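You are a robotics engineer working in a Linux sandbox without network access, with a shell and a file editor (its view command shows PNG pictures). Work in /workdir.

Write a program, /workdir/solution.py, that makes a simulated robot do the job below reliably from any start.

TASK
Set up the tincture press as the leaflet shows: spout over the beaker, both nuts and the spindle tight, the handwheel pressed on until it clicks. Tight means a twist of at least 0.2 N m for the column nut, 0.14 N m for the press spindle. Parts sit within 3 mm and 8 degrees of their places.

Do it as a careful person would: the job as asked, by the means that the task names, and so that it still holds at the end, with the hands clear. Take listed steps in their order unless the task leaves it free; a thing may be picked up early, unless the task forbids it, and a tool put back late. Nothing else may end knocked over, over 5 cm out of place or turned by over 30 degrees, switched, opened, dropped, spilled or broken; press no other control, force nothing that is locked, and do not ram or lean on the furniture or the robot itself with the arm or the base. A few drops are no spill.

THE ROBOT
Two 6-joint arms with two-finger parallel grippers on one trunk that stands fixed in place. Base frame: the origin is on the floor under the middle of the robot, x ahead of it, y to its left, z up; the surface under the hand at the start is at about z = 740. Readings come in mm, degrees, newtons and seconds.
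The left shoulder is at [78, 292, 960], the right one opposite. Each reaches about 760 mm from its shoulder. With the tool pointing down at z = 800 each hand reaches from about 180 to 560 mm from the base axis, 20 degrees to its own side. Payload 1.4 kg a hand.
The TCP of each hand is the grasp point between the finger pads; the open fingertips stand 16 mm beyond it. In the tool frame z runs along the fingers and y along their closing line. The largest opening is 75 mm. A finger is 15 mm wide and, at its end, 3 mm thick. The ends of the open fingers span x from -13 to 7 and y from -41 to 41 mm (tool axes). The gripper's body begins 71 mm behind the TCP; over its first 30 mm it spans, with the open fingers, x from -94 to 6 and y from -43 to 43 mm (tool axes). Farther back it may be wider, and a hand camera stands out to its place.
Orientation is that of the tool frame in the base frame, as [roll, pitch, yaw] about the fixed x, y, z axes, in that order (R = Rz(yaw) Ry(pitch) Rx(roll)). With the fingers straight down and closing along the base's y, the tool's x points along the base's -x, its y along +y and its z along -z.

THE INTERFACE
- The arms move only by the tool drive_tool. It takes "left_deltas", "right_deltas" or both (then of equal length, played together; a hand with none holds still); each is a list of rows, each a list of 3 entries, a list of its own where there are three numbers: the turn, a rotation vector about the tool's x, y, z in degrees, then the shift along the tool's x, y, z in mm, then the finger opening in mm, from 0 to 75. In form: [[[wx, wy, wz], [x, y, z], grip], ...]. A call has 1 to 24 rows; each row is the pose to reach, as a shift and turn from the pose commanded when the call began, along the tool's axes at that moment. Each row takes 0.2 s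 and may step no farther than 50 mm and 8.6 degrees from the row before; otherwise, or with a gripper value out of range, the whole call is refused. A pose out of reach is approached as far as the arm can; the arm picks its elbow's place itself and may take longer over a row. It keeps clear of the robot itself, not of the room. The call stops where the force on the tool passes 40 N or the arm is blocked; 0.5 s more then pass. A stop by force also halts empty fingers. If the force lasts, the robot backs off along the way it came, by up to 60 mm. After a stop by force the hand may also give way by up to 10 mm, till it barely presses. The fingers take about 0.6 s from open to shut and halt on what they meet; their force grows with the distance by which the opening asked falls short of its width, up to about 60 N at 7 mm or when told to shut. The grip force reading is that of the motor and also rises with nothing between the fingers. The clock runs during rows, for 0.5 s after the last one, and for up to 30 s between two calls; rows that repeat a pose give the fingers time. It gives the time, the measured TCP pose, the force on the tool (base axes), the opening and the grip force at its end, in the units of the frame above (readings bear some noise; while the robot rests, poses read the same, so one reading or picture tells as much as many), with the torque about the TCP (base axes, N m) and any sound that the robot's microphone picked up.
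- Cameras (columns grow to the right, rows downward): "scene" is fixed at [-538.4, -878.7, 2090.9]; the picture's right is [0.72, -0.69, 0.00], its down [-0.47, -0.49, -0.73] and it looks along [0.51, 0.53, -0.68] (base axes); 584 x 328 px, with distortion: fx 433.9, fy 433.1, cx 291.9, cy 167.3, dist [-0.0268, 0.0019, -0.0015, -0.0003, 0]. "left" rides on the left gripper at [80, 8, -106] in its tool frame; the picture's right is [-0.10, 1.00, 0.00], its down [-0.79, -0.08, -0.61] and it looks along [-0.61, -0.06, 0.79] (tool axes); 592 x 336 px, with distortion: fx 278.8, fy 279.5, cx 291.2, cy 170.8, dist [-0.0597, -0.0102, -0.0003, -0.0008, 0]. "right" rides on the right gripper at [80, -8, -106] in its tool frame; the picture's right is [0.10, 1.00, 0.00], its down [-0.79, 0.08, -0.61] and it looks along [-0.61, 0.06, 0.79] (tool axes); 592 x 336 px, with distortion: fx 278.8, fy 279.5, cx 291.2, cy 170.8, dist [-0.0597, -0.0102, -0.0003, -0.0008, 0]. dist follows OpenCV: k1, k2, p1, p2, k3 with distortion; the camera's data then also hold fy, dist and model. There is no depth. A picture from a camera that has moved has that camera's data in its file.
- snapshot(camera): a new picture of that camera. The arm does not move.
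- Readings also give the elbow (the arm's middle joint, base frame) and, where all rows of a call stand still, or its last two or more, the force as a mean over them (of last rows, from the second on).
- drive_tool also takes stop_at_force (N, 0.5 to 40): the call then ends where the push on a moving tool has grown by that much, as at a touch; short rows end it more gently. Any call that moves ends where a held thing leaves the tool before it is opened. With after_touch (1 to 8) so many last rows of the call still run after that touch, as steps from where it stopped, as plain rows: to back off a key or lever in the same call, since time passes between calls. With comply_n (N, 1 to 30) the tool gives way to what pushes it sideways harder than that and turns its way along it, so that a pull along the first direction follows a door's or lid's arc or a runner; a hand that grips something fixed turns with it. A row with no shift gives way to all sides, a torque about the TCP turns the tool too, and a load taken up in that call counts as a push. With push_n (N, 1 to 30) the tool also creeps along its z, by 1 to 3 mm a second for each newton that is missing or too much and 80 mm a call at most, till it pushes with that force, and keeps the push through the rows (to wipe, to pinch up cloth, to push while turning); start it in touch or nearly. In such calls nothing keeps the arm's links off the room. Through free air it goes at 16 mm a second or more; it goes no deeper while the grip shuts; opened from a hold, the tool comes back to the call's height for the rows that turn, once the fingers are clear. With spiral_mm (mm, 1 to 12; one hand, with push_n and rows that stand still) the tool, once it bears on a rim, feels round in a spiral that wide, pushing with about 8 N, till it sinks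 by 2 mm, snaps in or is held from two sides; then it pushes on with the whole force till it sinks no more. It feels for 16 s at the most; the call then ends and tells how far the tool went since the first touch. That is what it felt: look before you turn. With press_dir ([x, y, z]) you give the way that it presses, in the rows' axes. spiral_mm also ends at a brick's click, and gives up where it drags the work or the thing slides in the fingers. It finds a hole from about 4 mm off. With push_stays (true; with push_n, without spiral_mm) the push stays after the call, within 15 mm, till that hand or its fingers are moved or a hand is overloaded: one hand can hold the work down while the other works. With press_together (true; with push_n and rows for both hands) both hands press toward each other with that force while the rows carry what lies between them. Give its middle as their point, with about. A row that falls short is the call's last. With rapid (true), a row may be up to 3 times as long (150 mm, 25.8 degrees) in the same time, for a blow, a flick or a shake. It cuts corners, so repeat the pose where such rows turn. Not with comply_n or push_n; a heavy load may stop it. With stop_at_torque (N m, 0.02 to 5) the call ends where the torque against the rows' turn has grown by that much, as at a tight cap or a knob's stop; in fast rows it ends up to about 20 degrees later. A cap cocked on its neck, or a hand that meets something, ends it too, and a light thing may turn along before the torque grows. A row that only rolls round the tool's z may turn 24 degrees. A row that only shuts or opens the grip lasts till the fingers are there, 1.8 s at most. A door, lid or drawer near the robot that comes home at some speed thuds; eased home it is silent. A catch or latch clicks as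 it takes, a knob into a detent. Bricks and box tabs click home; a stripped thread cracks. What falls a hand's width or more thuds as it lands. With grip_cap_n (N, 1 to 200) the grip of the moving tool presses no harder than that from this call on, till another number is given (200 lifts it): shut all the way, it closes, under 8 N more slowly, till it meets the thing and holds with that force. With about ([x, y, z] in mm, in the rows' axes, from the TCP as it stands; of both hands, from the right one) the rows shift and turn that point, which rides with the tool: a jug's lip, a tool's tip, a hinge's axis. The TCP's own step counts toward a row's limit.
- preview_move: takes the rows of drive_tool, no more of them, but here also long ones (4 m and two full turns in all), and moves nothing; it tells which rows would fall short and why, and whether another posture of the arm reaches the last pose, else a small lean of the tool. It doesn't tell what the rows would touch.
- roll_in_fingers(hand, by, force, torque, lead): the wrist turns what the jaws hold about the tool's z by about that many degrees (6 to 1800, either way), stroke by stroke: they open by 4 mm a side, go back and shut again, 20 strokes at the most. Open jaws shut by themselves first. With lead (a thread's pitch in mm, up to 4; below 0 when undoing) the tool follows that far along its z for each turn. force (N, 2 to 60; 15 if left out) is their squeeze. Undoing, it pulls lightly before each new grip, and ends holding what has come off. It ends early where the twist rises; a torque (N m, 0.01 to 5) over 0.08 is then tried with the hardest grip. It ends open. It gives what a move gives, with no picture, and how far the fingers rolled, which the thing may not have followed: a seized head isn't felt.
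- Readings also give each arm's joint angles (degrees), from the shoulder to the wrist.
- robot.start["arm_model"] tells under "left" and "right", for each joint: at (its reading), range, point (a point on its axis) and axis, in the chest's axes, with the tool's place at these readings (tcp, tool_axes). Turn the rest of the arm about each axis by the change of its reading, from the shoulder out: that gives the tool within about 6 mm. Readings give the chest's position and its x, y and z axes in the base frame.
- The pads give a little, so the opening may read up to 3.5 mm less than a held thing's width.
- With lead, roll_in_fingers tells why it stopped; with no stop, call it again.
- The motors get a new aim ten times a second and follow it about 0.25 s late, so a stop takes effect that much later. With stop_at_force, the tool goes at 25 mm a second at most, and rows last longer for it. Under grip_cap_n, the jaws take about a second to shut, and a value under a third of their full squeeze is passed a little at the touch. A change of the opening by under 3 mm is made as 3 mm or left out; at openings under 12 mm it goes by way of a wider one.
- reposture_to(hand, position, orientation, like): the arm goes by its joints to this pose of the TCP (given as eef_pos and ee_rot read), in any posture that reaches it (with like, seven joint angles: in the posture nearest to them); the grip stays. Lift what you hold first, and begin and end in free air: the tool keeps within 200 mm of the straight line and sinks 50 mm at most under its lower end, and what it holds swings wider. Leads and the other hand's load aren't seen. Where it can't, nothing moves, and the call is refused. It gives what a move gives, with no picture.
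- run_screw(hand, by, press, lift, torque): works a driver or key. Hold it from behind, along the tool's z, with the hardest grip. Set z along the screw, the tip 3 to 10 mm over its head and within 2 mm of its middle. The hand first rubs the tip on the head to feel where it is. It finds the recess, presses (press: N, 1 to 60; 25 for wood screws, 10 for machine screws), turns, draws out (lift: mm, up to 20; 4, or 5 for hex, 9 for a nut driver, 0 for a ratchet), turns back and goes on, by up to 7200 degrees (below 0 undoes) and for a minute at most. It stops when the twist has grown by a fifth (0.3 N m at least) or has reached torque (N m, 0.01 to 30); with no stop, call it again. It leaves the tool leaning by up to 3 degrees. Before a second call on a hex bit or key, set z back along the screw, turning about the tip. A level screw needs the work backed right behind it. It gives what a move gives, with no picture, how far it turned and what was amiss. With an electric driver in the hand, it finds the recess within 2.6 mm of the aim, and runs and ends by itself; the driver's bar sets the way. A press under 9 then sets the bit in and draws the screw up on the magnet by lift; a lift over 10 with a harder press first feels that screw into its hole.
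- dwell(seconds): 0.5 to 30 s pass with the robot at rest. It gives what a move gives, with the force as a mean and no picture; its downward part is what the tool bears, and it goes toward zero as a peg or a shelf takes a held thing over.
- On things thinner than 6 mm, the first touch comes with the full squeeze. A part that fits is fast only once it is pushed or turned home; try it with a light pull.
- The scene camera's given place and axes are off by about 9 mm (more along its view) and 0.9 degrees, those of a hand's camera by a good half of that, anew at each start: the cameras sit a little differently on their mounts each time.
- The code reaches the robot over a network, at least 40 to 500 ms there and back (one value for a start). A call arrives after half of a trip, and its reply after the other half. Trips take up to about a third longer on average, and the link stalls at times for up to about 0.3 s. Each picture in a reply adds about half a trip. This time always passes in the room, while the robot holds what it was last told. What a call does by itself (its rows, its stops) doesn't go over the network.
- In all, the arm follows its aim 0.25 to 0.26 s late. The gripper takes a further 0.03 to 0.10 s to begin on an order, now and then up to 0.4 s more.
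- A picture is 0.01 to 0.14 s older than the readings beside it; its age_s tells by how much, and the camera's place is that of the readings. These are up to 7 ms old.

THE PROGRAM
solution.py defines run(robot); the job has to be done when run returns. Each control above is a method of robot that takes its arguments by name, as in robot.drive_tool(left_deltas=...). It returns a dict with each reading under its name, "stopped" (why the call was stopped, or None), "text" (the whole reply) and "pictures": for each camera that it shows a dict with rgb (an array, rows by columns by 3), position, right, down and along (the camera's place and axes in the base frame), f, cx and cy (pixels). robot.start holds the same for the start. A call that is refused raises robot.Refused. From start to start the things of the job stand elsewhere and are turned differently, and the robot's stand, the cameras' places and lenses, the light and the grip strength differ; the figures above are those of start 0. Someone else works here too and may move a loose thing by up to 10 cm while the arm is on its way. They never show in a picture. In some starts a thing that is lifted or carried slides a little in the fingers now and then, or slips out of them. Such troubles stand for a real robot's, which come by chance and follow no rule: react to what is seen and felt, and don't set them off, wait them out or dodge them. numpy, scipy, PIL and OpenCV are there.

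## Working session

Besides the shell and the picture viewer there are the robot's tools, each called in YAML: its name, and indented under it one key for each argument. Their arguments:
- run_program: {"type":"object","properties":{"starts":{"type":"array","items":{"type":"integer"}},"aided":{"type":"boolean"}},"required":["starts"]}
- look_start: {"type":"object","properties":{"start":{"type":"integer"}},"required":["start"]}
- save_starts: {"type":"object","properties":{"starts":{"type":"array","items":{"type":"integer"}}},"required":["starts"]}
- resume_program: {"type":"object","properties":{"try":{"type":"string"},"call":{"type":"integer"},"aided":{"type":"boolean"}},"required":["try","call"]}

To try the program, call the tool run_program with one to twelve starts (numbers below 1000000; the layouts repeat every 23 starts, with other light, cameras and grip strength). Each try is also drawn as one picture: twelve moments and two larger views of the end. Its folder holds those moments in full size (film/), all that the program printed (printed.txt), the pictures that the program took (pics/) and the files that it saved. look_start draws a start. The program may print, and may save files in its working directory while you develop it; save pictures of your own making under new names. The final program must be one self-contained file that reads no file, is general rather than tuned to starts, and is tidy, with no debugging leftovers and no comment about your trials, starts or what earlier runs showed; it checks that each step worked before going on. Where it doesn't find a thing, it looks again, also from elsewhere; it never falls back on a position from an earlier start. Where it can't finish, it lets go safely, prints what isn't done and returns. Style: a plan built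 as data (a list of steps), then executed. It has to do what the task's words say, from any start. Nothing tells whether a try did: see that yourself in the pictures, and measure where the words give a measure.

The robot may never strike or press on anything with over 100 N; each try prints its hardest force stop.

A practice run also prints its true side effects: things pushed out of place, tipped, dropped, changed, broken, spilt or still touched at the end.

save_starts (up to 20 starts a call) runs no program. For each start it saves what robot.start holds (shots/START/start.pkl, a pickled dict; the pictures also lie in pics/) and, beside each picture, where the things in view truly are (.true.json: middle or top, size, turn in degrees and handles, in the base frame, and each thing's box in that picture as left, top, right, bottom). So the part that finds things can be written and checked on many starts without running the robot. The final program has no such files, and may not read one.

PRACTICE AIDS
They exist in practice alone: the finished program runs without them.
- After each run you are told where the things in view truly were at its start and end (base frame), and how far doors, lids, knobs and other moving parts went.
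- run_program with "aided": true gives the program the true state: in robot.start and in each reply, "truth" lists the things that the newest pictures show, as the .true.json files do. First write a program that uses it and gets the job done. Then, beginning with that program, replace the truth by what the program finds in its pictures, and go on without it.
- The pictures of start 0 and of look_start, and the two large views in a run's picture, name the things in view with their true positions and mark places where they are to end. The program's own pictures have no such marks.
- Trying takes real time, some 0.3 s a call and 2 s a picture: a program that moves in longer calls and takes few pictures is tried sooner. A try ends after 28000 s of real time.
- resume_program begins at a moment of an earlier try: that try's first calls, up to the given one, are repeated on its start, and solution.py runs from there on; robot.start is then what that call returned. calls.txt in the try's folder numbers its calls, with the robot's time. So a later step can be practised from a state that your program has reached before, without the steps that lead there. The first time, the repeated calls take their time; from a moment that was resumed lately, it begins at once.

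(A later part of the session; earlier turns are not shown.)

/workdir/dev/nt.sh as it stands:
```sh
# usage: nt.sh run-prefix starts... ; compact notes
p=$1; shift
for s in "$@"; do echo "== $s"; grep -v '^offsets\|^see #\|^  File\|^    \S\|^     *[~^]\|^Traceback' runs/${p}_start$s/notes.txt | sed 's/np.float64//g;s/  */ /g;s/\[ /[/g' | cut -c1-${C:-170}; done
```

```bash
cd /workdir; C=150 sh dev/nt.sh 017 23 | cut -c1-150
```

```text
== 23
mode 0 {'OPENBLAS_NUM_THREADS': '1', 'OMP_NUM_THREADS': '1'}
 in hand [2.7 1.4 20.2] open 29.8 (49.0, 107.0, 2) s0.80
 cost 0.9
 # 29 hover rel [8.9 8.5 39. ] [0.4 -2.2] s0.85 (227.0, -107.0, 2) pitch 18 reach 386
 # 32 settle 0.4 err 6.9 rel [6.7 -1.2 28.2] [0.1 -0.2] s0.79 (217.0, -107.0, 0)
 # 35 settle 0.6 err 1.6 rel [1. -1.2 27.9] [0.1 0.1] s0.73 (216.0, -107.0, 0)
 # 38 settle 0.3 err 2.4 rel [0.4 -2. 29.1] [0.1 0. ] s0.80 (218.0, -107.0, 0)
 # 41 settle 0.2 err 3.0 rel [0.8 -2.8 30. ] [0.3 -0.2] s0.79 (219.0, -107.0, 0)
 # 44 touch rel [1.1 -2.4 25. ] [-0.5 -0.2] s0.79 (214.0, -107.0, 0) lag [-0.1 1.7 -0.5 0. 0.1 -0.1]
 # 47 press rel [0.8 -2.3 16.1] [-0.6 -0.1] s0.79 (205.0, -107.0, 1) lag [0. 0.9 -0. 0.2 -0.3 -0.1]
 # 50 down rel [-0.1 -1.9 10.3] [0.8 4.1] s0.79 (199.0, -107.0, 4)
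 # 53 down rel [-1. -1.8 10. ] [0.7 4. ] s0.74 (199.0, -107.0, 4)
 # 56 down rel [0.3 -1.4 -0.3] [0.1 -0.3] s0.83 (189.0, -107.0, 0)
 # 61 placed rel [0.7 -1.6 0. ] [0.3 -0.2] s0.82 (189.0, -107.0, 0)
DONE bar 101.7
 in hand [6.5 1. 17.2] open 26.6 (44.0, -108.0, 1) s0.75
 sweep 120.0 255.0
 # 78 hover rel [2.5 -7.4 24.6] [-2.7 -0.5] s0.79 (227.0, -34.0, 2) pitch 42 reach 374
 # 81 settle 0.3 err 5.3 rel [-1.4 -5.1 12.4] [-0.7 -0.5] s0.80 (216.0, -34.0, 0)
 # 84 settle 0.2 err 1.9 rel [-1.1 -1.4 14.1] [-0.3 -0.8] s0.77 (217.0, -33.0, 1)
 # 87 settle 0.1 err 1.1 rel [-0.8 -0.5 13.7] [-0.1 -0.7] s0.76 (216.0, -33.0, 1)
 # 90 touch rel [-0.5 -1. 7.6] [-0.2 0.2] s0.72 (210.0, -34.0, 0) lag [-0.1 1.9 -0. -0.2 -0. -0.3]
 # 93 press rel [-0.4 -0.6 7.5] [-0.4 -0.3] s0.74 (210.0, -34.0, 0) lag [-0.1 1.5 1. 1. -1.6 0.1]
 # 96 first rel [-1.8 0.9 6.5] [-0.4 -1.6] s0.79 (210.0, -172.0, 0)
 # 98 pull rose 2.0 rel [-5.2 0.4 8.5] [-0.3 -1.7] s0.77 (210.0, -172.0, 0)
 regrip pitch 20 180.0 315.0
 #106 stroke 0 total 135 lag -0.1 Tz 0.08 [-0.8 1.2 0.1 -0.3 3.2 -1.3] zh 5.7 rel [0.9 0.2 5.9] [0.6 0.1] s0.95 (210.0, -168.0, 0)
 #112 stroke 1 total 270 lag -0.0 Tz 0.07 [-0.5 1.6 -0.5 0.5 1. -0.9] zh 2.3 rel [0.2 0.2 5.7] [1.1 0.7] s0.90 (210.0, 57.0, 0)
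 #118 stroke 2 total 405 lag 0.0 Tz 0.05 [-0.4 1.3 0. -0.1 0.7 -1. ] zh 2.5 rel [0.3 0.3 5.3] [0.9 0.2] s0.84 (209.0, -77.0, 0)
 #124 stroke 3 total 540 lag 0.0 Tz 0.1 [-0.4 1.6 -1. 0.6 0.9 -1. ] zh 5.0 rel [0.5 -0. 4.7] [0.1 -0.2] s0.94 (209.0, 147.0, 0)
 #130 stroke 4 total 675 lag -0.1 Tz 0.06 [-0.5 1.2 -0.9 0.4 0.4 -0.9] zh 2.3 rel [0.1 0.2 4.3] [0.6 1.1] s0.86 (208.0, 13.0, 0)
 #136 stroke 5 total 810 lag 0.1 Tz 0.05 [-0.5 1. -0.8 0.4 0.2 -1.2] zh 1.9 rel [0.3 0.2 3.6] [0.4 0.5] s0.86 (208.0, -122.0, 0)
 #142 stroke 6 total 945 lag 0.1 Tz 0.06 [-0.4 1.2 -0.9 0.5 0.4 -1.2] zh 1.5 rel [0.3 0.3 3.2] [1.1 1.2] s0.95 (207.0, 104.0, 0)
 #148 stroke 7 total 1080 lag -0.2 Tz 0.11 [-0.5 0.8 -0.3 -0.2 0.7 -0.9] zh 1.6 rel [0.3 0.1 2.8] [0.1 0.1] s0.95 (207.0, -32.0, 0)
 #154 stroke 8 total 1215 lag -0.1 Tz 0.07 [-0.4 1.4 -1. 0.4 0.9 -0.9] zh 2.1 rel [0.5 0. 2.3] [-0.3 0.3] s0.97 (206.0, -167.0, 0)
 #160 stroke 9 total 1350 lag -0.2 Tz 0.06 [-0.5 1.2 -1. 0.4 0.3 -0.9] zh -0.1 rel [0.5 0.1 1.7] [0.5 0.3] s0.91 (206.0, 58.0, 0)
 #166 stroke 10 total 1485 lag -0.0 Tz 0.04 [-0.4 1.3 -1.2 0.7 0.5 -1. ] zh -1.3 rel [0.6 0.3 1.2] [1. 0.6] s0.93 (205.0, -76.0, 0)
 #172 stroke 11 total 1620 lag -0.1 Tz 0.04 [-0.5 0.6 -0.1 -0.4 0.4 -0.9] zh -0.2 rel [0.6 0.3 0.8] [0.6 -0.3] s0.86 (205.0, 148.0, 0)
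 #177 stroke 12 total 1755 lag -0.2 Tz 0.05 [-0.4 1.3 -0.5 -0.1 0.6 -0.9] zh 1.8 rel [0.6 0.2 0.2] [0.2 0.1] s0.89 (204.0, 13.0, 0)
 #183 stroke 13 total 1890 lag -0.1 Tz 0.07 [-0.5 1.3 -1.1 0.5 0.5 -1. ] zh -1.5 rel [0.7 0.3 -0.3] [0.5 0.1] s0.91 (204.0, -122.0, 0)
 #188 stroke 14 total 2025 lag 0.1 Tz 0.05 [-0.4 1.4 -0.4 -0.2 0.8 -1.1] zh 1.7 rel [0.4 0.4 -0.6] [0.9 0.8] s0.96 (203.0, 104.0, 0)
 #194 stroke 15 total 2160 lag 0.2 Tz 0.17 [-0.5 1.2 -0.9 0.4 0.7 -1.2] zh -2.3 rel [0.5 0.3 -1.3] [0.7 -0.3] s0.91 (203.0, -32.0, 0)
 #200 stroke 16 total 2295 lag 0.4 Tz 0.1 [-0.3 1.2 -0.9 0.4 0.4 -1.3] zh -3.2 rel [0.5 0.3 -1.3] [0.4 0.1] s0.90 (203.0, -42.0, 0)
 #206 stroke 17 total 2430 lag 0.5 Tz 0.13 [-0.3 1.5 -1.1 0.6 0.5 -1.4] zh -2.0 rel [0.2 0.4 -1.1] [0.7 0.9] s0.93 (203.0, -42.0, 0)
 #212 stroke 18 total 2565 lag 0.5 Tz 0.1 [-0.2 1.4 -1.3 0.8 0.6 -1.4] zh -3.2 rel [0.1 0.5 -1. ] [1.1 0.8] s0.94 (203.0, -45.0, 0)
 # 215 drive_tool stopped in row 19 (left hand): the held thing left the tool; the commanded pose is now the measured one
FAILED nut stopped in row 19 (left hand): the held thing left the tool; the commanded pose is now the measured one 527.1
 in hand [9.2 0.5 14.4] open 26.7 (42.0, 164.0, 1) s0.81
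 sweep 60.0 195.0
 # 231 hover rel [1.9 3.5 30.2] [1.4 -1.3] s0.76 (234.0, -95.0, 3) pitch 45 reach 401
 # 234 settle 0.7 err 2.4 rel [-0.7 2.2 14.9] [1.6 -0.2] s0.80 (218.0, -94.0, 2)
 # 237 settle 0.4 err 1.6 rel [-1.5 -0.3 14.5] [1.1 0.1] s0.79 (217.0, -94.0, 2)
 # 240 settle 0.5 err 2.4 rel [-1.7 -1.5 14.1] [0.6 0.4] s0.79 (216.0, -94.0, 1)
 # 243 settle 0.6 err 1.9 rel [-1.9 -0.2 14.4] [0.7 0.3] s0.83 (217.0, -94.0, 1)
 # 246 touch rel [-1.1 0.5 7.2] [-0.2 0.3] s0.73 (210.0, -95.0, 0) lag [-0. 1.8 -0.1 0.1 -0.5 -0.1]
 # 249 press rel [-0.7 0.3 7.3] [0.1 -0. ] s0.76 (210.0, -95.0, 0) lag [0. 1.2 1.1 1.3 -2. 0.2]
 # 252 first rel [-2.3 -0.5 6.2] [0.6 -1. ] s0.83 (210.0, 130.0, 0)
 # 254 pull rose 0.1 rel [-2.9 -0.6 6.2] [0.7 -1. ] s0.85 (210.0, 131.0, 0)
 regrip pitch 30 210.0 345.0
 #262 stroke 0 total 135 lag 0.6 Tz 0.09 [-0.8 2. -0.4 1.2 2.6 -2.4] zh 6.2 rel [0.1 0.1 6.6] [-0.1 0.5] s0.91 (210.0, 135.0, 0)
 #268 stroke 1 total 270 lag 0.3 Tz 0.03 [-0.7 1.9 -0.3 1.1 1.9 -1.5] zh 6.3 rel [-0.1 -0.1 6.2] [-0.4 0.6] s0.94 (210.0, 0.0, 0)
 #274 stroke 2 total 405 lag 0.3 Tz 0.03 [-0.7 2.2 -0.9 1.6 1.4 -1.6] zh 4.7 rel [-0.2 -0.2 5.5] [-0.3 1.2] s0.93 (209.0, -134.0, 0)
 #280 stroke 3 total 540 lag 0.4 Tz 0.06 [-0.5 1.6 -1.4 1.4 0.3 -1.4] zh 4.2 rel [-0.1 0.1 5.1] [0.7 0.8] s0.91 (209.0, 90.0, 0)
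 #286 stroke 4 total 675 lag 0.3 Tz 0.08 [-0.6 1.7 -1.5 1.5 0.3 -1.4] zh 3.1 rel [-0. 0. 4.9] [0.2 0.8] s0.89 (208.0, -45.0, 0)
 #292 stroke 5 total 810 lag 0.2 Tz 0.06 [-0.7 1.5 -1. 1.1 0.5 -1.4] zh 4.5 rel [-0.1 0.1 4.4] [1. 0.2] s0.91 (208.0, 179.0, 0)
 #298 stroke 6 total 945 lag -0.0 Tz 0.1 [-0.6 1.5 -1.1 1.1 0.4 -1.1] zh 3.4 rel [-0.2 -0. 3.9] [0.3 0.8] s0.87 (207.0, 45.0, 0)
 #304 stroke 7 total 1080 lag 0.4 Tz 0.07 [-0.6 1.4 -1. 1. 0.2 -1.6] zh 2.7 rel [-0. -0.1 3.4] [0.7 0.1] s0.98 (207.0, -91.0, 0)
 #310 stroke 8 total 1215 lag 0.3 Tz 0.05 [-0.7 1.4 -1.2 1.3 0.4 -1.5] zh 0.9 rel [-0. -0.2 3.4] [-0.8 -0.4] s0.90 (206.0, 135.0, 0)
 #316 stroke 9 total 1350 lag 0.1 Tz 0.05 [-0.7 1.6 -1.5 1.5 0.4 -1.3] zh 1.3 rel [-0. -0.1 2.4] [-0.2 0.2] s0.90 (206.0, -1.0, 0)
 #322 stroke 10 total 1485 lag 0.4 Tz 0.08 [-0.7 1.6 -1.3 1.3 0.3 -1.5] zh 1.7 rel [-0.1 -0.1 2.3] [-0.7 0.4] s0.90 (205.0, -135.0, 0)
 #328 stroke 11 total 1620 lag 0.0 Tz 0.06 [-0.6 1.6 -1.2 1.1 0.3 -1.1] zh 1.1 rel [-0.1 0.1 1.9] [0.6 0.4] s0.89 (205.0, 88.0, 0)
 #334 stroke 12 total 1755 lag 0.3 Tz 0.08 [-0.7 1.3 -0.8 0.9 0.3 -1.6] zh 1.0 rel [-0. 0.1 1.2] [0.4 0.2] s0.95 (204.0, -46.0, 0)
 #340 stroke 13 total 1890 lag 0.1 Tz 0.06 [-0.6 1.4 -1.2 1.2 0.1 -1.3] zh -1.1 rel [-0.2 -0.1 0.9] [-0.3 0.7] s0.89 (204.0, 178.0, 0)
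 #346 stroke 14 total 2025 lag 0.1 Tz 0.08 [-0.6 1.3 -1. 1. 0.3 -1.2] zh -1.2 rel [-0.2 -0.1 0.5] [-0.2 0.9] s0.89 (203.0, 45.0, 0)
 #352 stroke 15 total 2160 lag 0.3 Tz 0.08 [-0.5 1.3 -1. 1.1 0.4 -1.3] zh -1.2 rel [-0.3 0. -0.1] [0.4 1.4] s0.90 (203.0, -91.0, 0)
 #358 stroke 16 total 2295 lag 0.4 Tz 0.06 [-0.3 1.2 -0.5 0.4 -0.7 -1.2] zh -1.4 rel [-0.3 -0.1 -0.3] [-0.3 0.9] s0.90 (203.0, -99.0, 0)
 # 361 drive_tool stopped in row 12 (left hand): the held thing left the tool; the commanded pose is now the measured one
FAILED nut stopped in row 12 (left hand): the held thing left the tool; the commanded pose is now the measured one 923.8
 in hand [62.4 2.2 26.7] open 24.6 (57.0, 35.0, 83) s0.66
 sweep -60.0 22.5
 # 397 hover rel [2.4 7.8 46.4] [1. 0.9] s0.67 (255.0, -135.0, 1) pitch 75 reach 665
 # 400 settle 1.4 err 6.0 rel [5.7 -1.9 30.2] [-1.2 -0.5] s0.67 (237.0, -135.0, 1)
 # 403 settle 1.4 err 5.4 rel [5.5 -0.4 33. ] [-0.8 -0.3] s0.70 (240.0, -136.0, 1)
 # 406 settle 0.9 err 5.6 rel [5.6 0.8 31.9] [-0.8 -0.3] s0.66 (241.0, -136.0, 1)
 # 409 settle 1.2 err 3.4 rel [3.5 -0.2 35.6] [-0.7 -0.4] s0.71 (243.0, -135.0, 1)
 # 412 touch rel [7.2 0.2 21.2] [-0. -0.] s0.78 (229.0, -135.0, 0) lag [-0.4 0.9 1.4 0.4 0.1 0.2]
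 # 415 press rel [8.1 0.2 17.6] [-0.2 -0.2] s0.82 (226.0, -136.0, 0) lag [-0.7 0.3 2.2 4.4 0. -0.1]
 # 418 down rel [7.9 2.2 17.9] [-0.8 -0.4] s0.81 (226.0, -136.0, 0)
 # 421 first rel [2.2 -4.9 17. ] [0.6 1.6] s0.67 (224.0, 143.0, 0)
 # 423 pull rose 0.0 rel [2.3 -4.7 17.2] [0.9 2. ] s0.64 (224.0, 143.0, 0)
 regrip pitch 90 -75.0 37.5
 #431 stroke 0 total 82 lag 1.0 Tz 0.11 [0.4 2.3 1.2 5. 0.2 1.5] zh 19.0 rel [-1.1 -1.3 14.2] [-1.8 2.3] s0.73 (224.0, 141.0, 0)
 #437 stroke 1 total 195 lag -0.2 Tz 0.1 [0.2 2.1 0.6 4.2 0.5 0.8] zh 10.5 rel [0.8 -0.7 14.3] [-0.3 0.1] s0.69 (223.0, 28.0, 0)
 #443 stroke 2 total 308 lag -0.3 Tz 0.1 [0.5 1.3 2.8 3.3 0.9 1.3] zh 14.6 rel [0.5 -0.3 12.8] [-0.8 0. ] s0.76 (221.0, -85.0, 0)
 #449 stroke 3 total 420 lag -0.3 Tz 0.05 [0.5 0.3 1.5 1.2 0.9 0.4] zh 9.4 rel [0.2 -0.1 10.6] [-0.6 0.6] s0.66 (220.0, 165.0, 0)
 #455 stroke 4 total 532 lag -0.2 Tz 0.09 [0.2 1.2 0.1 3. 0.6 1.4] zh 10.6 rel [0.1 -0.7 9.2] [-1.3 0.6] s0.65 (218.0, 52.0, 0)
 #461 stroke 5 total 645 lag 0.0 Tz 0.08 [0.5 1.2 0.4 2.5 1.1 0.8] zh 10.7 rel [0.8 -0.6 7.6] [-1.3 -0.2] s0.64 (217.0, -54.0, 0)
 #467 stroke 6 total 758 lag -0.2 Tz 0.07 [0.2 1.1 1.7 1.4 0.5 1.1] zh 14.8 rel [0. -0.1 6.3] [-0.9 0.7] s0.79 (215.0, -167.0, 0)
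 #473 stroke 7 total 870 lag 0.1 Tz 0.11 [0.4 1.3 0.3 1.3 1. 0.1] zh 5.6 rel [-0.1 0. 5. ] [-0.7 0.8] s0.82 (214.0, 81.0, 0)
 #479 stroke 8 total 982 lag -0.1 Tz 0.05 [0.4 0.7 1.6 1.6 0.8 0.8] zh 7.4 rel [0.3 -0.2 3.2] [-1. 0.4] s0.64 (212.0, -24.0, 0)
 #485 stroke 9 total 1095 lag -0.2 Tz 0.08 [0.4 0.5 2. 1.1 0.6 0.8] zh 4.6 rel [0.6 0.4 1.2] [-0. -0.] s0.69 (211.0, -137.0, 0)
 #491 stroke 10 total 1208 lag 0.2 Tz 0.07 [0.4 1.5 0.3 2.4 1.1 0.9] zh 5.8 rel [0.1 -0.6 0.1] [-1.4 0.8] s0.79 (209.0, 119.0, 0)
 #497 stroke 11 total 1320 lag 0.1 Tz 0.13 [0.3 1.4 0.3 1.9 0.9 0.8] zh 2.4 rel [0.4 0.3 -1.4] [-0.5 0.3] s0.64 (208.0, 5.0, 0)
 #503 stroke 12 total 1432 lag -0.0 Tz 0.09 [0.5 0.9 1.8 1.7 1. 1. ] zh 4.6 rel [0.1 -0.1 -3.1] [-0.8 0.5] s0.60 (206.0, -95.0, 0)
 #509 stroke 13 total 1545 lag 0.6 Tz 0.11 [0.9 0.9 0.9 3.2 2.1 1.2] zh 0.5 rel [-1. 0.2 -4.3] [-0.4 1.6] s0.63 (206.0, -129.0, 0)
 #515 stroke 14 total 1658 lag 0.6 Tz 0.16 [1. 0.6 1.3 2. 2.1 0.5] zh -4.0 rel [0. -1.4 -2.8] [-2.4 0.8] s0.60 (206.0, -129.0, 0)
 #521 stroke 15 total 1770 lag 0.6 Tz 0.1 [1.2 1.5 0.7 1.7 2.4 0. ] zh 2.4 rel [-0.8 -0.9 -2. ] [-2.3 1.2] s0.62 (206.0, -131.0, 0)
 #527 stroke 16 total 1882 lag 0.2 Tz 0.15 [1.2 1. 1.7 2.2 2.2 0.5] zh 5.5 rel [0.2 0.2 -3.2] [-0.8 -0.2] s0.54 (206.0, -132.0, 0)
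 #533 stroke 17 total 1995 lag 0.4 Tz 0.07 [1.2 0.7 1.7 1.7 2.4 0.6] zh -0.1 rel [-0.6 -0.7 -1.9] [-2.6 0.9] s0.62 (206.0, -132.0, 0)
 #539 stroke 18 total 2108 lag 0.6 Tz 0.18 [1. 1.4 0.6 2.4 2.4 0.8] zh 3.4 rel [0.3 0.1 -3. ] [-1.1 -0.5] s0.61 (206.0, -133.0, 0)
 #545 stroke 19 total 2220 lag 0.3 Tz 0.13 [1. 0.5 1.4 1.6 2.2 0.5] zh -4.7 rel [-1.1 -0.8 -2.8] [-1.8 1. ] s0.42 (206.0, -134.0, 0)
 #551 stroke 20 total 2332 lag 0.6 Tz 0.2 [1. 1.5 0.8 2. 2.5 0.3] zh 3.4 rel [-0.1 -0.2 -2.7] [-1.6 -0.1] s0.68 (206.0, -134.0, 0)
 #557 stroke 21 total 2445 lag 0.4 Tz 0.2 [1. 0.9 0.6 2.1 2.2 0.5] zh -4.1 rel [-0.9 -0.7 -2.3] [-2.2 0.6] s0.51 (206.0, -134.0, 0)
 #563 stroke 22 total 2558 lag 0.3 Tz 0.19 [1.1 1.1 1. 2.4 2.4 0.8] zh 1.9 rel [-0.5 -1.6 -2.2] [-3. 0.] s0.41 (206.0, -135.0, 0)
 #569 stroke 23 total 2670 lag 0.8 Tz 0.21 [1.2 1.6 0.3 2. 2.9 0. ] zh 2.0 rel [-0.9 0. -3. ] [-1. 0.6] s0.41 (206.0, -135.0, 0)
 #575 stroke 24 total 2782 lag 0.9 Tz 0.16 [1.1 1.5 -0.3 3.5 2.8 1.1] zh 0.0 rel [0.1 -2.1 -2.3] [-3.2 -0.3] s0.48 (206.0, -135.0, 0)
 #581 stroke 25 total 2895 lag 0.3 Tz 0.17 [1.1 0.9 1.9 2. 2.3 0.7] zh 5.9 rel [0. 0. -2.3] [0. -0.] s0.40 (206.0, -135.0, 0)
 #587 stroke 26 total 3008 lag 0.4 Tz 0.22 [1.1 0.8 2. 1. 2.3 0.3] zh 2.6 rel [0. 0. -2.3] [0. -0.] s0.39 (206.0, -135.0, 0)
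 #593 stroke 27 total 3120 lag 0.5 Tz 0.14 [1.1 1.6 0.9 2.6 2.4 0.4] zh 7.5 rel [0.9 -1.3 -3.2] [-2.2 -1.2] s0.47 (206.0, -136.0, 0)
 #599 stroke 28 total 3232 lag 0.7 Tz 0.19 [1.1 1.3 0.7 1.9 2.7 0.4] zh 0.1 rel [-0.5 -2.1 -2.2] [-3.1 0.4] s0.44 (206.0, -136.0, 0)
 #605 stroke 29 total 3345 lag 0.2 Tz 0.24 [0.9 0.4 1.4 1.7 1.9 0.5] zh -4.3 rel [0. 0. -2.2] [0. -0.] s0.39 (206.0, -137.0, 0)
 #611 stroke 30 total 3458 lag -0.0 Tz 0.11 [1.3 0.8 0.8 3.3 2. 1.4] zh -0.6 rel [-0. 0. -2.2] [0. -0.] s0.28 (206.0, -139.0, 0)
 #617 stroke 31 total 3570 lag -0.1 Tz 0.12 [1.4 1.2 -0. 2.6 2.3 0.4] zh -2.9 rel [-0.6 -0.2 -1.1] [-0.7 0. ] s0.46 (206.0, -141.0, 0)
 # 621 wind 0.25 turned [-0.1 0. -0.2] Tz -2.67 [0.0, -0.1, 0.01]
 # 622 wind 0.25 turned [-0.3 0.3 0. ] Tz -3.32 [0.05, -0.11, -0.17]
 # 624 wind 0.4 turned [-0.5 0.2 -0.5] Tz -5.6 [0.12, -0.26, -0.27]
 # 625 wind 0.4 turned [-0.3 0.2 0.1] Tz -10.0 [0.12, -0.29, -0.29]
DONE spindle 1626.3
 in hand [10.7 1.5 16.4] open 56.6 (45.0, -32.0, 1) s0.80
 cost 0.1
 # 644 hover rel [1.1 6.2 34.5] [0.7 -0.9] s0.58 (286.0, 2.0, 2) pitch 47 reach 377
 # 647 settle 0.1 err 2.3 rel [1. 1.5 17.7] [0.3 -1. ] s0.69 (269.0, 3.0, 2)
 # 650 settle 0.2 err 1.0 rel [-0.1 0.9 18.8] [-0.2 -0.9] s0.64 (270.0, 2.0, 2)
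 # 653 touch rel [3.8 -0.3 5. ] [0. 0.9] s0.58 (257.0, 2.0, 1) lag [0.1 1. 0.2 -0.2 0. 0. ]
 # 656 press rel [2.8 -1. 4.3] [0.1 0.3] s0.52 (257.0, 3.0, 1) lag [-0.2 0.6 1.1 3.4 -0.4 -0.1]
 # 659 press 7 rel [3.6 -0.6 4.1] [0.1 -1. ] s0.66 (257.0, 3.0, 1) [2.4, -1.0, 6.8]
 # 662 press 11 rel [1.8 0.1 3.5] [-0. -1.1] s0.62 (257.0, 3.0, 2) [1.4, -0.9, 9.8]
 # 665 press 15 rel [-74.6 16. -72. ] [3.5 21. ] s0.10 (185.0, 3.0, 27) [0.8, 0.2, -0.6]
 # 668 press 20 rel [-49.2 15. -65.6] [4.1 15.1] s0.11 (192.0, 2.0, 33) [-0.3, 0.5, -1.9]
 # 671 press 25 rel [-78.9 17. -86.4] [5. 22.5] s0.14 (172.0, 1.0, 26) [1.8, -0.6, -0.8]
 # 674 press 30 rel [-66.4 11.6 -85.8] [4.5 19.8] s0.15 (171.0, 1.0, 28) [0.9, 0.5, 0.8]
 # 676 drive_tool heard: thud
 # 679 placed rel [-67. 11.3 -86.1] [4.6 19.8] s0.25 (9.0, 82.0, 0)
FAILED wheel badly placed 1710.9
```

```bash
cd /workdir && C=140 sh dev/nt.sh 017 0 | grep -v "stroke [1-9] \|stroke 1[0-3] \|stroke 2[1-9]\|settle" | cut -c1-140; ls runs/017_start0 | grep -v "^o[0-9]\|^s[0-9]"
```

```text
== 0
mode 0 {'OPENBLAS_NUM_THREADS': '1', 'OMP_NUM_THREADS': '1'}
 in hand [3.2 0.1 22.3] open 29.8 (48.0, 107.0, 2) s0.70
 cost 0.9
 # 29 hover rel [7.8 4.9 41.8] [0.4 -2.2] s0.79 (231.0, -107.0, 2) pitch 18 reach 383
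 # 44 touch rel [1.5 -1.8 27.1] [-0.1 -0. ] s0.81 (216.0, -107.0, 0) lag [-0.2 2.1 -0.6 0.1 0. -0.1]
 # 47 press rel [2.1 -1.7 27.1] [0.5 0. ] s0.83 (216.0, -107.0, 1) lag [-0.2 2.1 0.8 -0.3 -0.2 -0.1]
 # 59 touch rel [0.5 -0.3 25.1] [-0.2 -0.1] s0.84 (214.0, -107.0, 0) lag [-0.2 1.9 -0.4 0.2 0. -0. ]
 # 62 press rel [1.2 -1. 16.3] [-0.3 -0. ] s0.85 (205.0, -107.0, 0) lag [-0.1 0.9 -0. 0.6 -0.3 -0.1]
 # 65 down rel [0.6 -0.5 0.4] [0.5 -0.1] s0.85 (189.0, -107.0, 1)
 # 70 placed rel [1.6 -0.9 0.5] [-0.4 0. ] s0.69 (189.0, -107.0, 0)
DONE bar 97.3
 in hand [8.6 0.1 16.5] open 26.4 (44.0, -107.0, 1) s0.73
 sweep 120.0 255.0
 # 87 hover rel [1. -8.1 24.4] [-2. 0.4] s0.71 (226.0, -33.0, 1) pitch 44 reach 373
 # 96 touch rel [0.5 -0.1 8. ] [-0.3 0.2] s0.68 (210.0, -33.0, 0) lag [-0. 2.1 -0.2 0.1 0.1 0.1]
 # 99 press rel [0.7 -0.2 7.9] [-0.3 -0.1] s0.67 (210.0, -33.0, 0) lag [0. 1.4 1. 1.5 -1.7 0.5]
 # 102 first rel [-2.6 0.1 7.2] [-0.7 -1. ] s0.83 (210.0, -171.0, 0)
 # 104 pull rose 0.1 rel [-2.8 0.1 7.4] [-0.7 -0.8] s0.79 (210.0, -171.0, 0)
 regrip pitch 20 172.5 307.5
 #112 stroke 0 total 135 lag 0.1 Tz 0.06 [-0.4 1.9 -0.4 0.6 2.5 -1.3] zh 5.3 rel [0.3 -0.3 7.1] [0.4 -0. ] s0.89 (210.0, -165.0, 0)
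 #190 stroke 14 total 2025 lag 0.1 Tz 0.06 [-0. 1.2 -0.2 0.1 0.5 -0.8] zh 1.8 rel [0.3 0.1 0.4] [1. 0.1] s0.91 (203.0, 112.0, 0)
 #195 stroke 15 total 2160 lag 0.3 Tz 0.08 [-0. 1.2 -0.4 0.2 0.5 -0.9] zh 0.6 rel [0.2 0. -0.1] [0.7 0.6] s0.90 (203.0, -23.0, 0)
 #201 stroke 16 total 2295 lag 0.7 Tz 0.18 [-0.2 1.2 -0.7 0.6 0.6 -1.5] zh -0.7 rel [0.5 -0.1 -0.1] [0.5 -0.8] s0.85 (203.0, -40.0, 0)
 #206 stroke 17 total 2430 lag 0.5 Tz 0.18 [-0. 1.2 -0.5 0.4 0.6 -1.2] zh -0.6 rel [0.3 0.1 0.1] [0.4 -0.2] s0.90 (203.0, -40.0, 0)
 #211 stroke 18 total 2565 lag 0.6 Tz 0.16 [-0.1 1.5 -1.1 1. 0.7 -1.3] zh -0.8 rel [0.2 0.1 -0. ] [0.8 1.2] s0.86 (203.0, -41.0, 0)
 #216 stroke 19 total 2700 lag 0.5 Tz 0.19 [-0.1 1.1 -0.6 0.5 0.5 -1.3] zh -0.8 rel [0.2 0.3 0.1] [1.3 0.9] s0.91 (203.0, -41.0, 0)
 #221 stroke 20 total 2835 lag 0.4 Tz 0.13 [-0.1 1.2 -0.6 0.5 0.3 -1.1] zh -0.2 rel [0.5 -0.1 -0. ] [0.3 -1. ] s0.95 (203.0, -41.0, 0)
 # 230 wind 0.3 turned [-0.1 0.1 -0.2] Tz -0.23 [-0.09, -0.08, 0.2]
 # 231 wind 0.3 turned [0. 0. -0.1] Tz -0.28 [-0.12, -0.14, 0.19]
 # 233 wind 0.45 turned [-0. 0.1 -0.5] Tz -0.38 [-0.23, -0.03, 0.29]
 # 234 wind 0.45 turned [0. 0. -0.4] Tz -0.35 [-0.23, -0.06, 0.29]
DONE nut 518.6
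 in hand [6.1 0.1 17.8] open 26.7 (47.0, 166.0, 1) s0.87
 sweep 52.5 187.5
 # 252 hover rel [4.2 3.7 25.6] [0.5 -1.2] s0.83 (228.0, -100.0, 1) pitch 35 reach 400
 # 261 touch rel [1.1 -0.6 8.8] [0.1 0. ] s0.94 (212.0, -100.0, 2) lag [-0.2 2.2 -0.3 0.2 0.1 -0.1]
 # 264 press rel [1.8 -1.2 8.5] [0.3 -0. ] s0.91 (212.0, -100.0, 2) lag [-0.1 1.8 0.8 1.4 -1.2 0.1]
 # 267 first rel [-1.3 0.6 6.9] [0.2 -0.3] s0.89 (210.0, 112.0, 0)
 # 269 pull rose 0.6 rel [-2.1 0. 7.4] [0.2 -0.3] s0.92 (210.0, 112.0, 0)
 regrip pitch 30 217.5 352.5
 #277 stroke 0 total 135 lag -0.0 Tz 0.08 [-0.2 2.2 -0.7 0.7 1.5 -1. ] zh 6.3 rel [0.5 1.2 7.2] [0.8 0.1] s0.89 (210.0, 112.0, 0)
 #361 stroke 14 total 2025 lag 0.6 Tz 0.11 [-0.4 1.1 -0.8 1.4 -1. -1.2] zh -1.8 rel [0.1 0.5 0.5] [0.2 0.1] s0.89 (204.0, 37.0, 0)
 #367 stroke 15 total 2160 lag 0.5 Tz 0.08 [-0.2 1.3 -0.8 1.3 -0.6 -0.8] zh -0.9 rel [-0.1 0.7 -0. ] [0.5 0.8] s0.88 (203.0, -96.0, 0)
 #373 stroke 16 total 2295 lag 0.9 Tz 0.16 [-0.2 1.5 -0.8 1.3 -1. -1.4] zh -0.3 rel [0. 0.6 -0.9] [-0. 0.9] s0.86 (203.0, 157.0, 0)
 #379 stroke 17 total 2430 lag 0.1 Tz 0.11 [-0.4 1.2 -0.8 1.7 -0.1 -1.1] zh -1.7 rel [-0.1 0.6 -0.3] [-0. 0.4] s0.88 (203.0, 155.0, 0)
 #385 stroke 18 total 2565 lag 0.6 Tz 0.2 [-0.4 1.3 -1. 1.6 -0.7 -1.3] zh -2.0 rel [-0.1 0.8 -0.2] [0.8 0.6] s0.89 (203.0, 155.0, 0)
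 #391 stroke 19 total 2700 lag 0.6 Tz 0.11 [-0.2 1.3 -0.5 1. -1.2 -1. ] zh -0.9 rel [-0.1 0.6 -0.3] [0.6 0.4] s0.87 (203.0, 155.0, 0)
 #397 stroke 20 total 2835 lag 0.6 Tz 0.14 [-0.2 1.3 -0.7 1.3 -0.8 -1. ] zh -1.1 rel [-0. 0.7 -1.1] [0.3 1.3] s0.91 (203.0, 155.0, 0)
 # 406 wind 0.3 turned [-0.1 0. -0.3] Tz -0.15 [-0.02, -0.06, 0.12]
 # 407 wind 0.3 turned [0.1 0. -0.1] Tz -0.29 [-0.05, 0.01, 0.11]
 # 409 wind 0.45 turned [0. 0.1 -0.7] Tz -0.29 [-0.06, -0.07, 0.15]
 # 410 wind 0.45 turned [0.1 0.2 -0.4] Tz -0.43 [-0.03, -0.15, 0.22]
 # 412 wind 0.6 turned [0.1 0.3 -0.6] Tz -0.84 [-0.03, -0.23, 0.27]
 # 413 wind 0.6 turned [0.1 0.3 -0.6] Tz -0.48 [-0.13, -0.28, 0.25]
 # 415 wind 0.8 turned [0.1 0.4 -1.2] Tz -0.81 [-0.14, -0.37, 0.24]
 # 416 wind 0.8 turned [0.2 0.4 -1. ] Tz -0.63 [-0.08, -0.38, 0.35]
 # 418 wind 1.1 turned [0.4 0.8 -2.3] Tz -0.79 [-0.2, -0.42, 0.29]
 # 419 wind 1.1 turned [0.4 0.8 -2.5] Tz -0.34 [-0.18, -0.47, 0.34]
DONE nut 988.0
 in hand [60.9 0.2 21.6] open 24.8 (57.0, -171.0, 83) s0.78
 sweep -60.0 22.5
 # 457 hover rel [-10.4 2.1 32.7] [2.7 2.6] s0.72 (243.0, -66.0, 2) pitch 77 reach 659
 # 466 touch rel [0. -0.5 21.5] [0.4 0.4] s0.69 (232.0, -65.0, 3) lag [0.1 1.2 0.2 -0.2 0. 0.1]
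 # 469 press rel [0.3 -1. 14.9] [-0.1 1.4] s0.62 (226.0, -66.0, 0) lag [-0.4 1.1 0.8 4. -0.1 0.3]
 # 472 down rel [0.8 -1.5 15.1] [-0.9 1.3] s0.67 (226.0, -65.0, 0)
 # 475 first rel [-1.4 -1.3 14.1] [0.8 2.6] s0.63 (224.0, -147.0, 0)
 # 477 pull rose 0.0 rel [-2.6 0.9 14.4] [1.9 4.3] s0.69 (224.0, -148.0, 0)
 regrip pitch 90 -75.0 37.5
 #485 stroke 0 total 82 lag 1.3 Tz 0.08 [0.4 3.4 -0.3 4.2 0.2 1.8] zh 19.3 rel [1.4 -0.2 15.1] [-0.1 -0.1] s0.52 (224.0, -146.0, 0)
 #568 stroke 14 total 1658 lag 0.8 Tz 0.16 [1.3 1.7 -0.4 1.5 2.2 -0.5] zh -1.6 rel [-0.7 -0.2 -3.3] [-0.2 0.9] s0.60 (206.0, -61.0, 0)
 #574 stroke 15 total 1770 lag 0.7 Tz 0.19 [1.1 1.6 -0.6 0.6 2. -0.8] zh -6.8 rel [0.9 0.1 -3.1] [0. -0.3] s0.53 (206.0, -62.0, 0)
 #580 stroke 16 total 1882 lag 0.6 Tz 0.19 [1.1 1.8 -0.1 0.1 1.9 -1. ] zh -3.1 rel [0.4 -0.6 -3.2] [-0.5 -0.1] s0.59 (206.0, -62.0, 0)
 #586 stroke 17 total 1995 lag 0.9 Tz 0.19 [1.1 2. -1.7 1.9 2.1 -0.3] zh -7.7 rel [-0.9 -0.5 -3.1] [-0.6 1.4] s0.53 (206.0, -63.0, 0)
 #592 stroke 18 total 2108 lag 0.6 Tz 0.17 [1.1 1.9 -0.3 1.8 1.8 0.1] zh 0.7 rel [0.4 -0.3 -3.5] [-0.8 0.5] s0.54 (206.0, -64.0, 0)
 #598 stroke 19 total 2220 lag 0.4 Tz 0.24 [1. 1.7 -0.2 1.9 1.6 0.2] zh -1.0 rel [1.2 0.2 -4. ] [0.7 -1.4] s0.57 (206.0, -64.0, 0)
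 #604 stroke 20 total 2332 lag 0.8 Tz 0.21 [1.1 2.1 -1.1 1.9 1.9 -0.1] zh -2.9 rel [-1.3 -0.4 -4.9] [-0.6 1.7] s0.63 (206.0, -64.0, 0)
 #664 stroke 30 total 3458 lag 0.5 Tz 0.19 [1.1 2. -0.6 1.2 1.8 -0.8] zh -1.9 rel [0.8 1.3 -4.2] [1.8 -1.2] s0.49 (206.0, -65.0, 0)
 #670 stroke 31 total 3570 lag 0.9 Tz 0.24 [1.1 2. -1.7 1.5 2.1 -0.6] zh -9.4 rel [1.4 0.8 -3.7] [0.8 -1.4] s0.57 (206.0, -65.0, 0)
 # 674 wind 0.25 turned [-0.1 0. -0.3] Tz -0.57 [0.08, -0.14, 0.0]
 # 675 wind 0.25 turned [-0. -0. -0.1] Tz 0.4 [0.14, -0.08, -0.01]
 # 677 wind 0.4 turned [0. 0. 0.] Tz -0.09 [0.1, -0.15, -0.07]
 # 678 wind 0.4 turned [-0. -0. -0.] Tz -0.69 [0.12, -0.08, -0.03]
DONE spindle 1622.1
 in hand [10.6 1.3 18.3] open 56.4 (42.0, -32.0, 1) s0.68
 cost 0.1
 # 697 hover rel [-3. -3.6 38.1] [-1.3 -1. ] s0.65 (286.0, 5.0, 3) pitch 47 reach 374
 # 703 touch rel [0.9 1.5 6.1] [1. 0.7] s0.71 (255.0, 6.0, 1) lag [-0. 1.3 0.1 0.1 -0.2 0.1]
 # 706 press rel [0.2 2.5 -0.7] [1. 0.3] s0.66 (249.0, 7.0, 1) lag [0.1 0. 0.8 3.2 -0.4 0.2]
 # 709 press 7 rel [0.4 2.8 -3. ] [1.2 0.4] s0.66 (246.0, 7.0, 1) [-0.3, -0.9, 3.2]
 # 712 press 11 rel [0.7 2.6 -3.3] [1.2 0.1] s0.64 (246.0, 7.0, 2) [0.7, -0.7, 8.6]
 # 715 press 15 rel [0.8 2.8 -3.8] [1.3 0.4] s0.69 (246.0, 7.0, 2) [2.9, 0.1, 13.7]
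 # 716 drive_tool heard: snap
 # 718 press 20 rel [1.2 3.2 -4.6] [1.5 0.7] s0.67 (245.0, 7.0, 1) [1.8, -1.1, 15.4]
 # 719 drive_tool stops so far: 1 | stopped in row 12 (left hand): the arm was blocked; the commanded pose is now the measured one
FAILED wheel stopped in row 12 (left hand): the arm was blocked; the commanded pose is now the measured one 1684.1
 # 720 drive_tool stops so far: 1
 recover no free path
<run_path>.Setback: stopped in row 12 (left hand): the arm was blocked; the commanded pose is now the measured one

calls.txt
drives.pkl
film
film.png
notes.txt
pics
printed.txt
solution.py
```

```bash
cd /workdir && C=135 sh dev/nt.sh 017 6 8 14 | cut -c1-135
```

```text
== 6
mode 0 {'OPENBLAS_NUM_THREADS': '1', 'OMP_NUM_THREADS': '1'}
 in hand [9.2 -0.2 20.1] open 29.9 (38.0, 157.0, 3) s0.63
 cost 1.0
 # 29 hover rel [9.7 6.9 32.3] [0.5 -2.4] s0.83 (220.0, -93.0, 2) pitch 38 reach 430
 # 32 settle 1.0 err 2.3 rel [2.2 -0.2 28.9] [0.3 0.2] s0.83 (217.0, -91.0, 1)
 # 35 settle 0.5 err 1.3 rel [0.9 -0.6 28.2] [0.3 -0.3] s0.81 (216.0, -92.0, 0)
 # 38 touch rel [1.2 -0.2 27.9] [0.2 -0.2] s0.82 (216.0, -92.0, 0) lag [-0. 2.1 -0.1 0. -0.1 -0.2]
 # 41 press rel [1.3 0. 28.2] [0.7 -0.2] s0.83 (216.0, -92.0, 1) lag [0. 1.9 1.4 -0.3 1.4 -0.2]
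 # 47 settle 0.3 err 1.5 rel [0.2 -1.4 28.5] [-0.1 -0.3] s0.84 (216.0, -91.0, 0)
 # 50 settle 0.4 err 1.2 rel [-0.8 -0.7 27.6] [0.1 -0.1] s0.85 (216.0, -91.0, 0)
 # 53 touch rel [-0.9 -0.4 27. ] [0. -0.] s0.84 (215.0, -91.0, 0) lag [-0.1 2.1 -0.1 0.1 -0.1 -0.2]
 # 56 press rel [0.5 -0.4 17.2] [-0.2 -0.1] s0.87 (205.0, -91.0, 0) lag [-0. 0.8 0.6 0.3 1.4 -0.1]
 # 59 down rel [0.3 0.1 16.9] [1.9 -0.1] s0.82 (205.0, -91.0, 2)
 # 62 down rel [0.7 0.2 16.9] [1.4 -0.1] s0.80 (205.0, -92.0, 1)
 # 65 down rel [0.5 0.2 16.9] [1.3 -0.2] s0.88 (205.0, -92.0, 1)
 # 68 down rel [0.6 0.4 16.9] [1.6 -0.2] s0.85 (205.0, -92.0, 1)
 # 73 placed rel [0.9 0.2 17.3] [0.5 -0.3] s0.62 (205.0, -92.0, 0)
FAILED bar badly placed 101.4
 recover a pose is out of reach
== 8
mode 0 {'OPENBLAS_NUM_THREADS': '1', 'OMP_NUM_THREADS': '1'}
 in hand [9.2 -0.8 20.6] open 29.8 (38.0, 36.0, 3) s0.65
 cost 0.1
 # 29 hover rel [-11. -3.5 31.4] [-0.8 1.9] s0.82 (219.0, 13.0, 2) pitch 32 reach 462
 # 32 settle 0.5 err 4.0 rel [-3.1 -2.4 27.9] [0.1 0.2] s0.87 (216.0, 12.0, 0)
 # 35 settle 0.4 err 3.5 rel [-2.4 -2.2 27.9] [-0.1 0.2] s0.88 (216.0, 12.0, 0)
 # 38 settle 0.4 err 2.1 rel [-1.6 -1.1 28.6] [0.1 0.1] s0.89 (217.0, 12.0, 0)
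 # 41 settle 0.5 err 2.9 rel [-2.7 -0.7 27.9] [-0.2 0.2] s0.88 (216.0, 12.0, 0)
 # 44 touch rel [-2.3 -1.2 27.4] [-0.1 0.2] s0.90 (216.0, 12.0, 0) lag [0. 2.1 -0.3 -0.3 0. 0. ]
 # 47 press rel [-2.1 -0.9 27.6] [-0. 0.1] s0.90 (216.0, 12.0, 0) lag [0. 2.1 1.3 1.3 -0.3 0.1]
 # 53 settle 0.5 err 2.1 rel [-1.9 -0.5 28.7] [0.1 0.1] s0.89 (217.0, 13.0, 0)
 # 56 settle 0.3 err 1.7 rel [-1.6 -0.4 28.7] [0. -0.1] s0.88 (217.0, 12.0, 0)
 # 59 settle 0.3 err 1.6 rel [-1.6 -0.2 28.9] [0. -0.1] s0.89 (217.0, 12.0, 0)
 # 62 settle 0.2 err 2.0 rel [-1.9 -0.7 28.1] [-0.2 -0.1] s0.86 (216.0, 12.0, 0)
 # 65 touch rel [-1.6 -0.9 27.7] [-0.3 0. ] s0.91 (216.0, 12.0, 0) lag [0.1 2.1 -0.2 -0. 0. 0. ]
 # 68 press rel [-1.6 -0.7 27.6] [0.1 0.2] s0.90 (216.0, 12.0, 0) lag [-0. 1.9 1.6 1.2 -0.4 0.1]
 # 74 settle 0.4 err 2.2 rel [-2.1 -0.4 28.6] [-0.1 -0.2] s0.91 (217.0, 12.0, 0)
 # 77 settle 0.3 err 2.8 rel [-2.2 -1.4 29.5] [0.1 -0.1] s0.89 (218.0, 12.0, 0)
 # 80 settle 0.5 err 1.2 rel [-0.8 -0.6 32. ] [0.1 -0.4] s0.88 (220.0, 12.0, 1)
 # 83 touch rel [-0.6 -0.9 27.7] [-0. 0.3] s0.90 (216.0, 12.0, 0) lag [-0. 2.1 -0.1 -0.3 0. 0. ]
 # 86 press rel [-0.5 -1. 27.6] [0.3 0.2] s0.89 (216.0, 12.0, 0) lag [0. 2.1 1.3 1.8 -0.3 -0. ]
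FAILED bar not in 114.5
<run_path>.Setback: not in

During handling of the above exception, another exception occurred:

IndexError: list index out of range

== 14
mode 0 {'OPENBLAS_NUM_THREADS': '1', 'OMP_NUM_THREADS': '1'}
 in hand [7. -0.3 17.6] open 29.8 (50.0, -12.0, 2) s0.59
 cost 1.0
 # 29 hover rel [-9.9 -4.1 39.9] [-0.5 1.8] s0.91 (227.0, 56.0, 2) pitch 38 reach 578
 # 32 settle 1.4 err 4.1 rel [-3.4 -1.3 30.3] [-0.5 -1. ] s0.88 (218.0, 56.0, 1)
 # 35 settle 0.6 err 1.6 rel [-1. 1.2 25.5] [-0.2 0.2] s0.89 (213.0, 56.0, 0)
 # 38 settle 0.8 err 1.3 rel [-0.9 0.8 27.4] [-0.1 0.1] s0.86 (215.0, 57.0, 0)
 # 41 touch rel [-0.9 1.1 18. ] [0.1 0.4] s0.89 (206.0, 57.0, 1) lag [-0.1 2.2 -2.1 1.4 -0.2 -0.1]
 # 44 press rel [-0.9 1.3 17.9] [-0. 0.1] s0.90 (205.0, 57.0, 0) lag [-0.1 2.3 -0.9 3.4 0.6 -0. ]
 # 47 down rel [-0.7 0.5 17. ] [-0.7 -0.1] s0.90 (205.0, 57.0, 0)
 # 48 drive_tool stops so far: 1, the hardest at 40 N | stopped in row 9 (right hand): the force on the tool passed its limit at 40 N (
FAILED bar stopped in row 9 (right hand): the force on the tool passed its limit at 40 N (the readings are from after the stop); the co
 # 49 drive_tool stops so far: 1, the hardest at 40 N
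 # 50 drive_tool stops so far: 1, the hardest at 40 N
 # 51 drive_tool stops so far: 1, the hardest at 40 N
 # 53 drive_tool stops so far: 1, the hardest at 40 N
 # 54 drive_tool stops so far: 1, the hardest at 40 N
 # 55 drive_tool stops so far: 1, the hardest at 40 N
```

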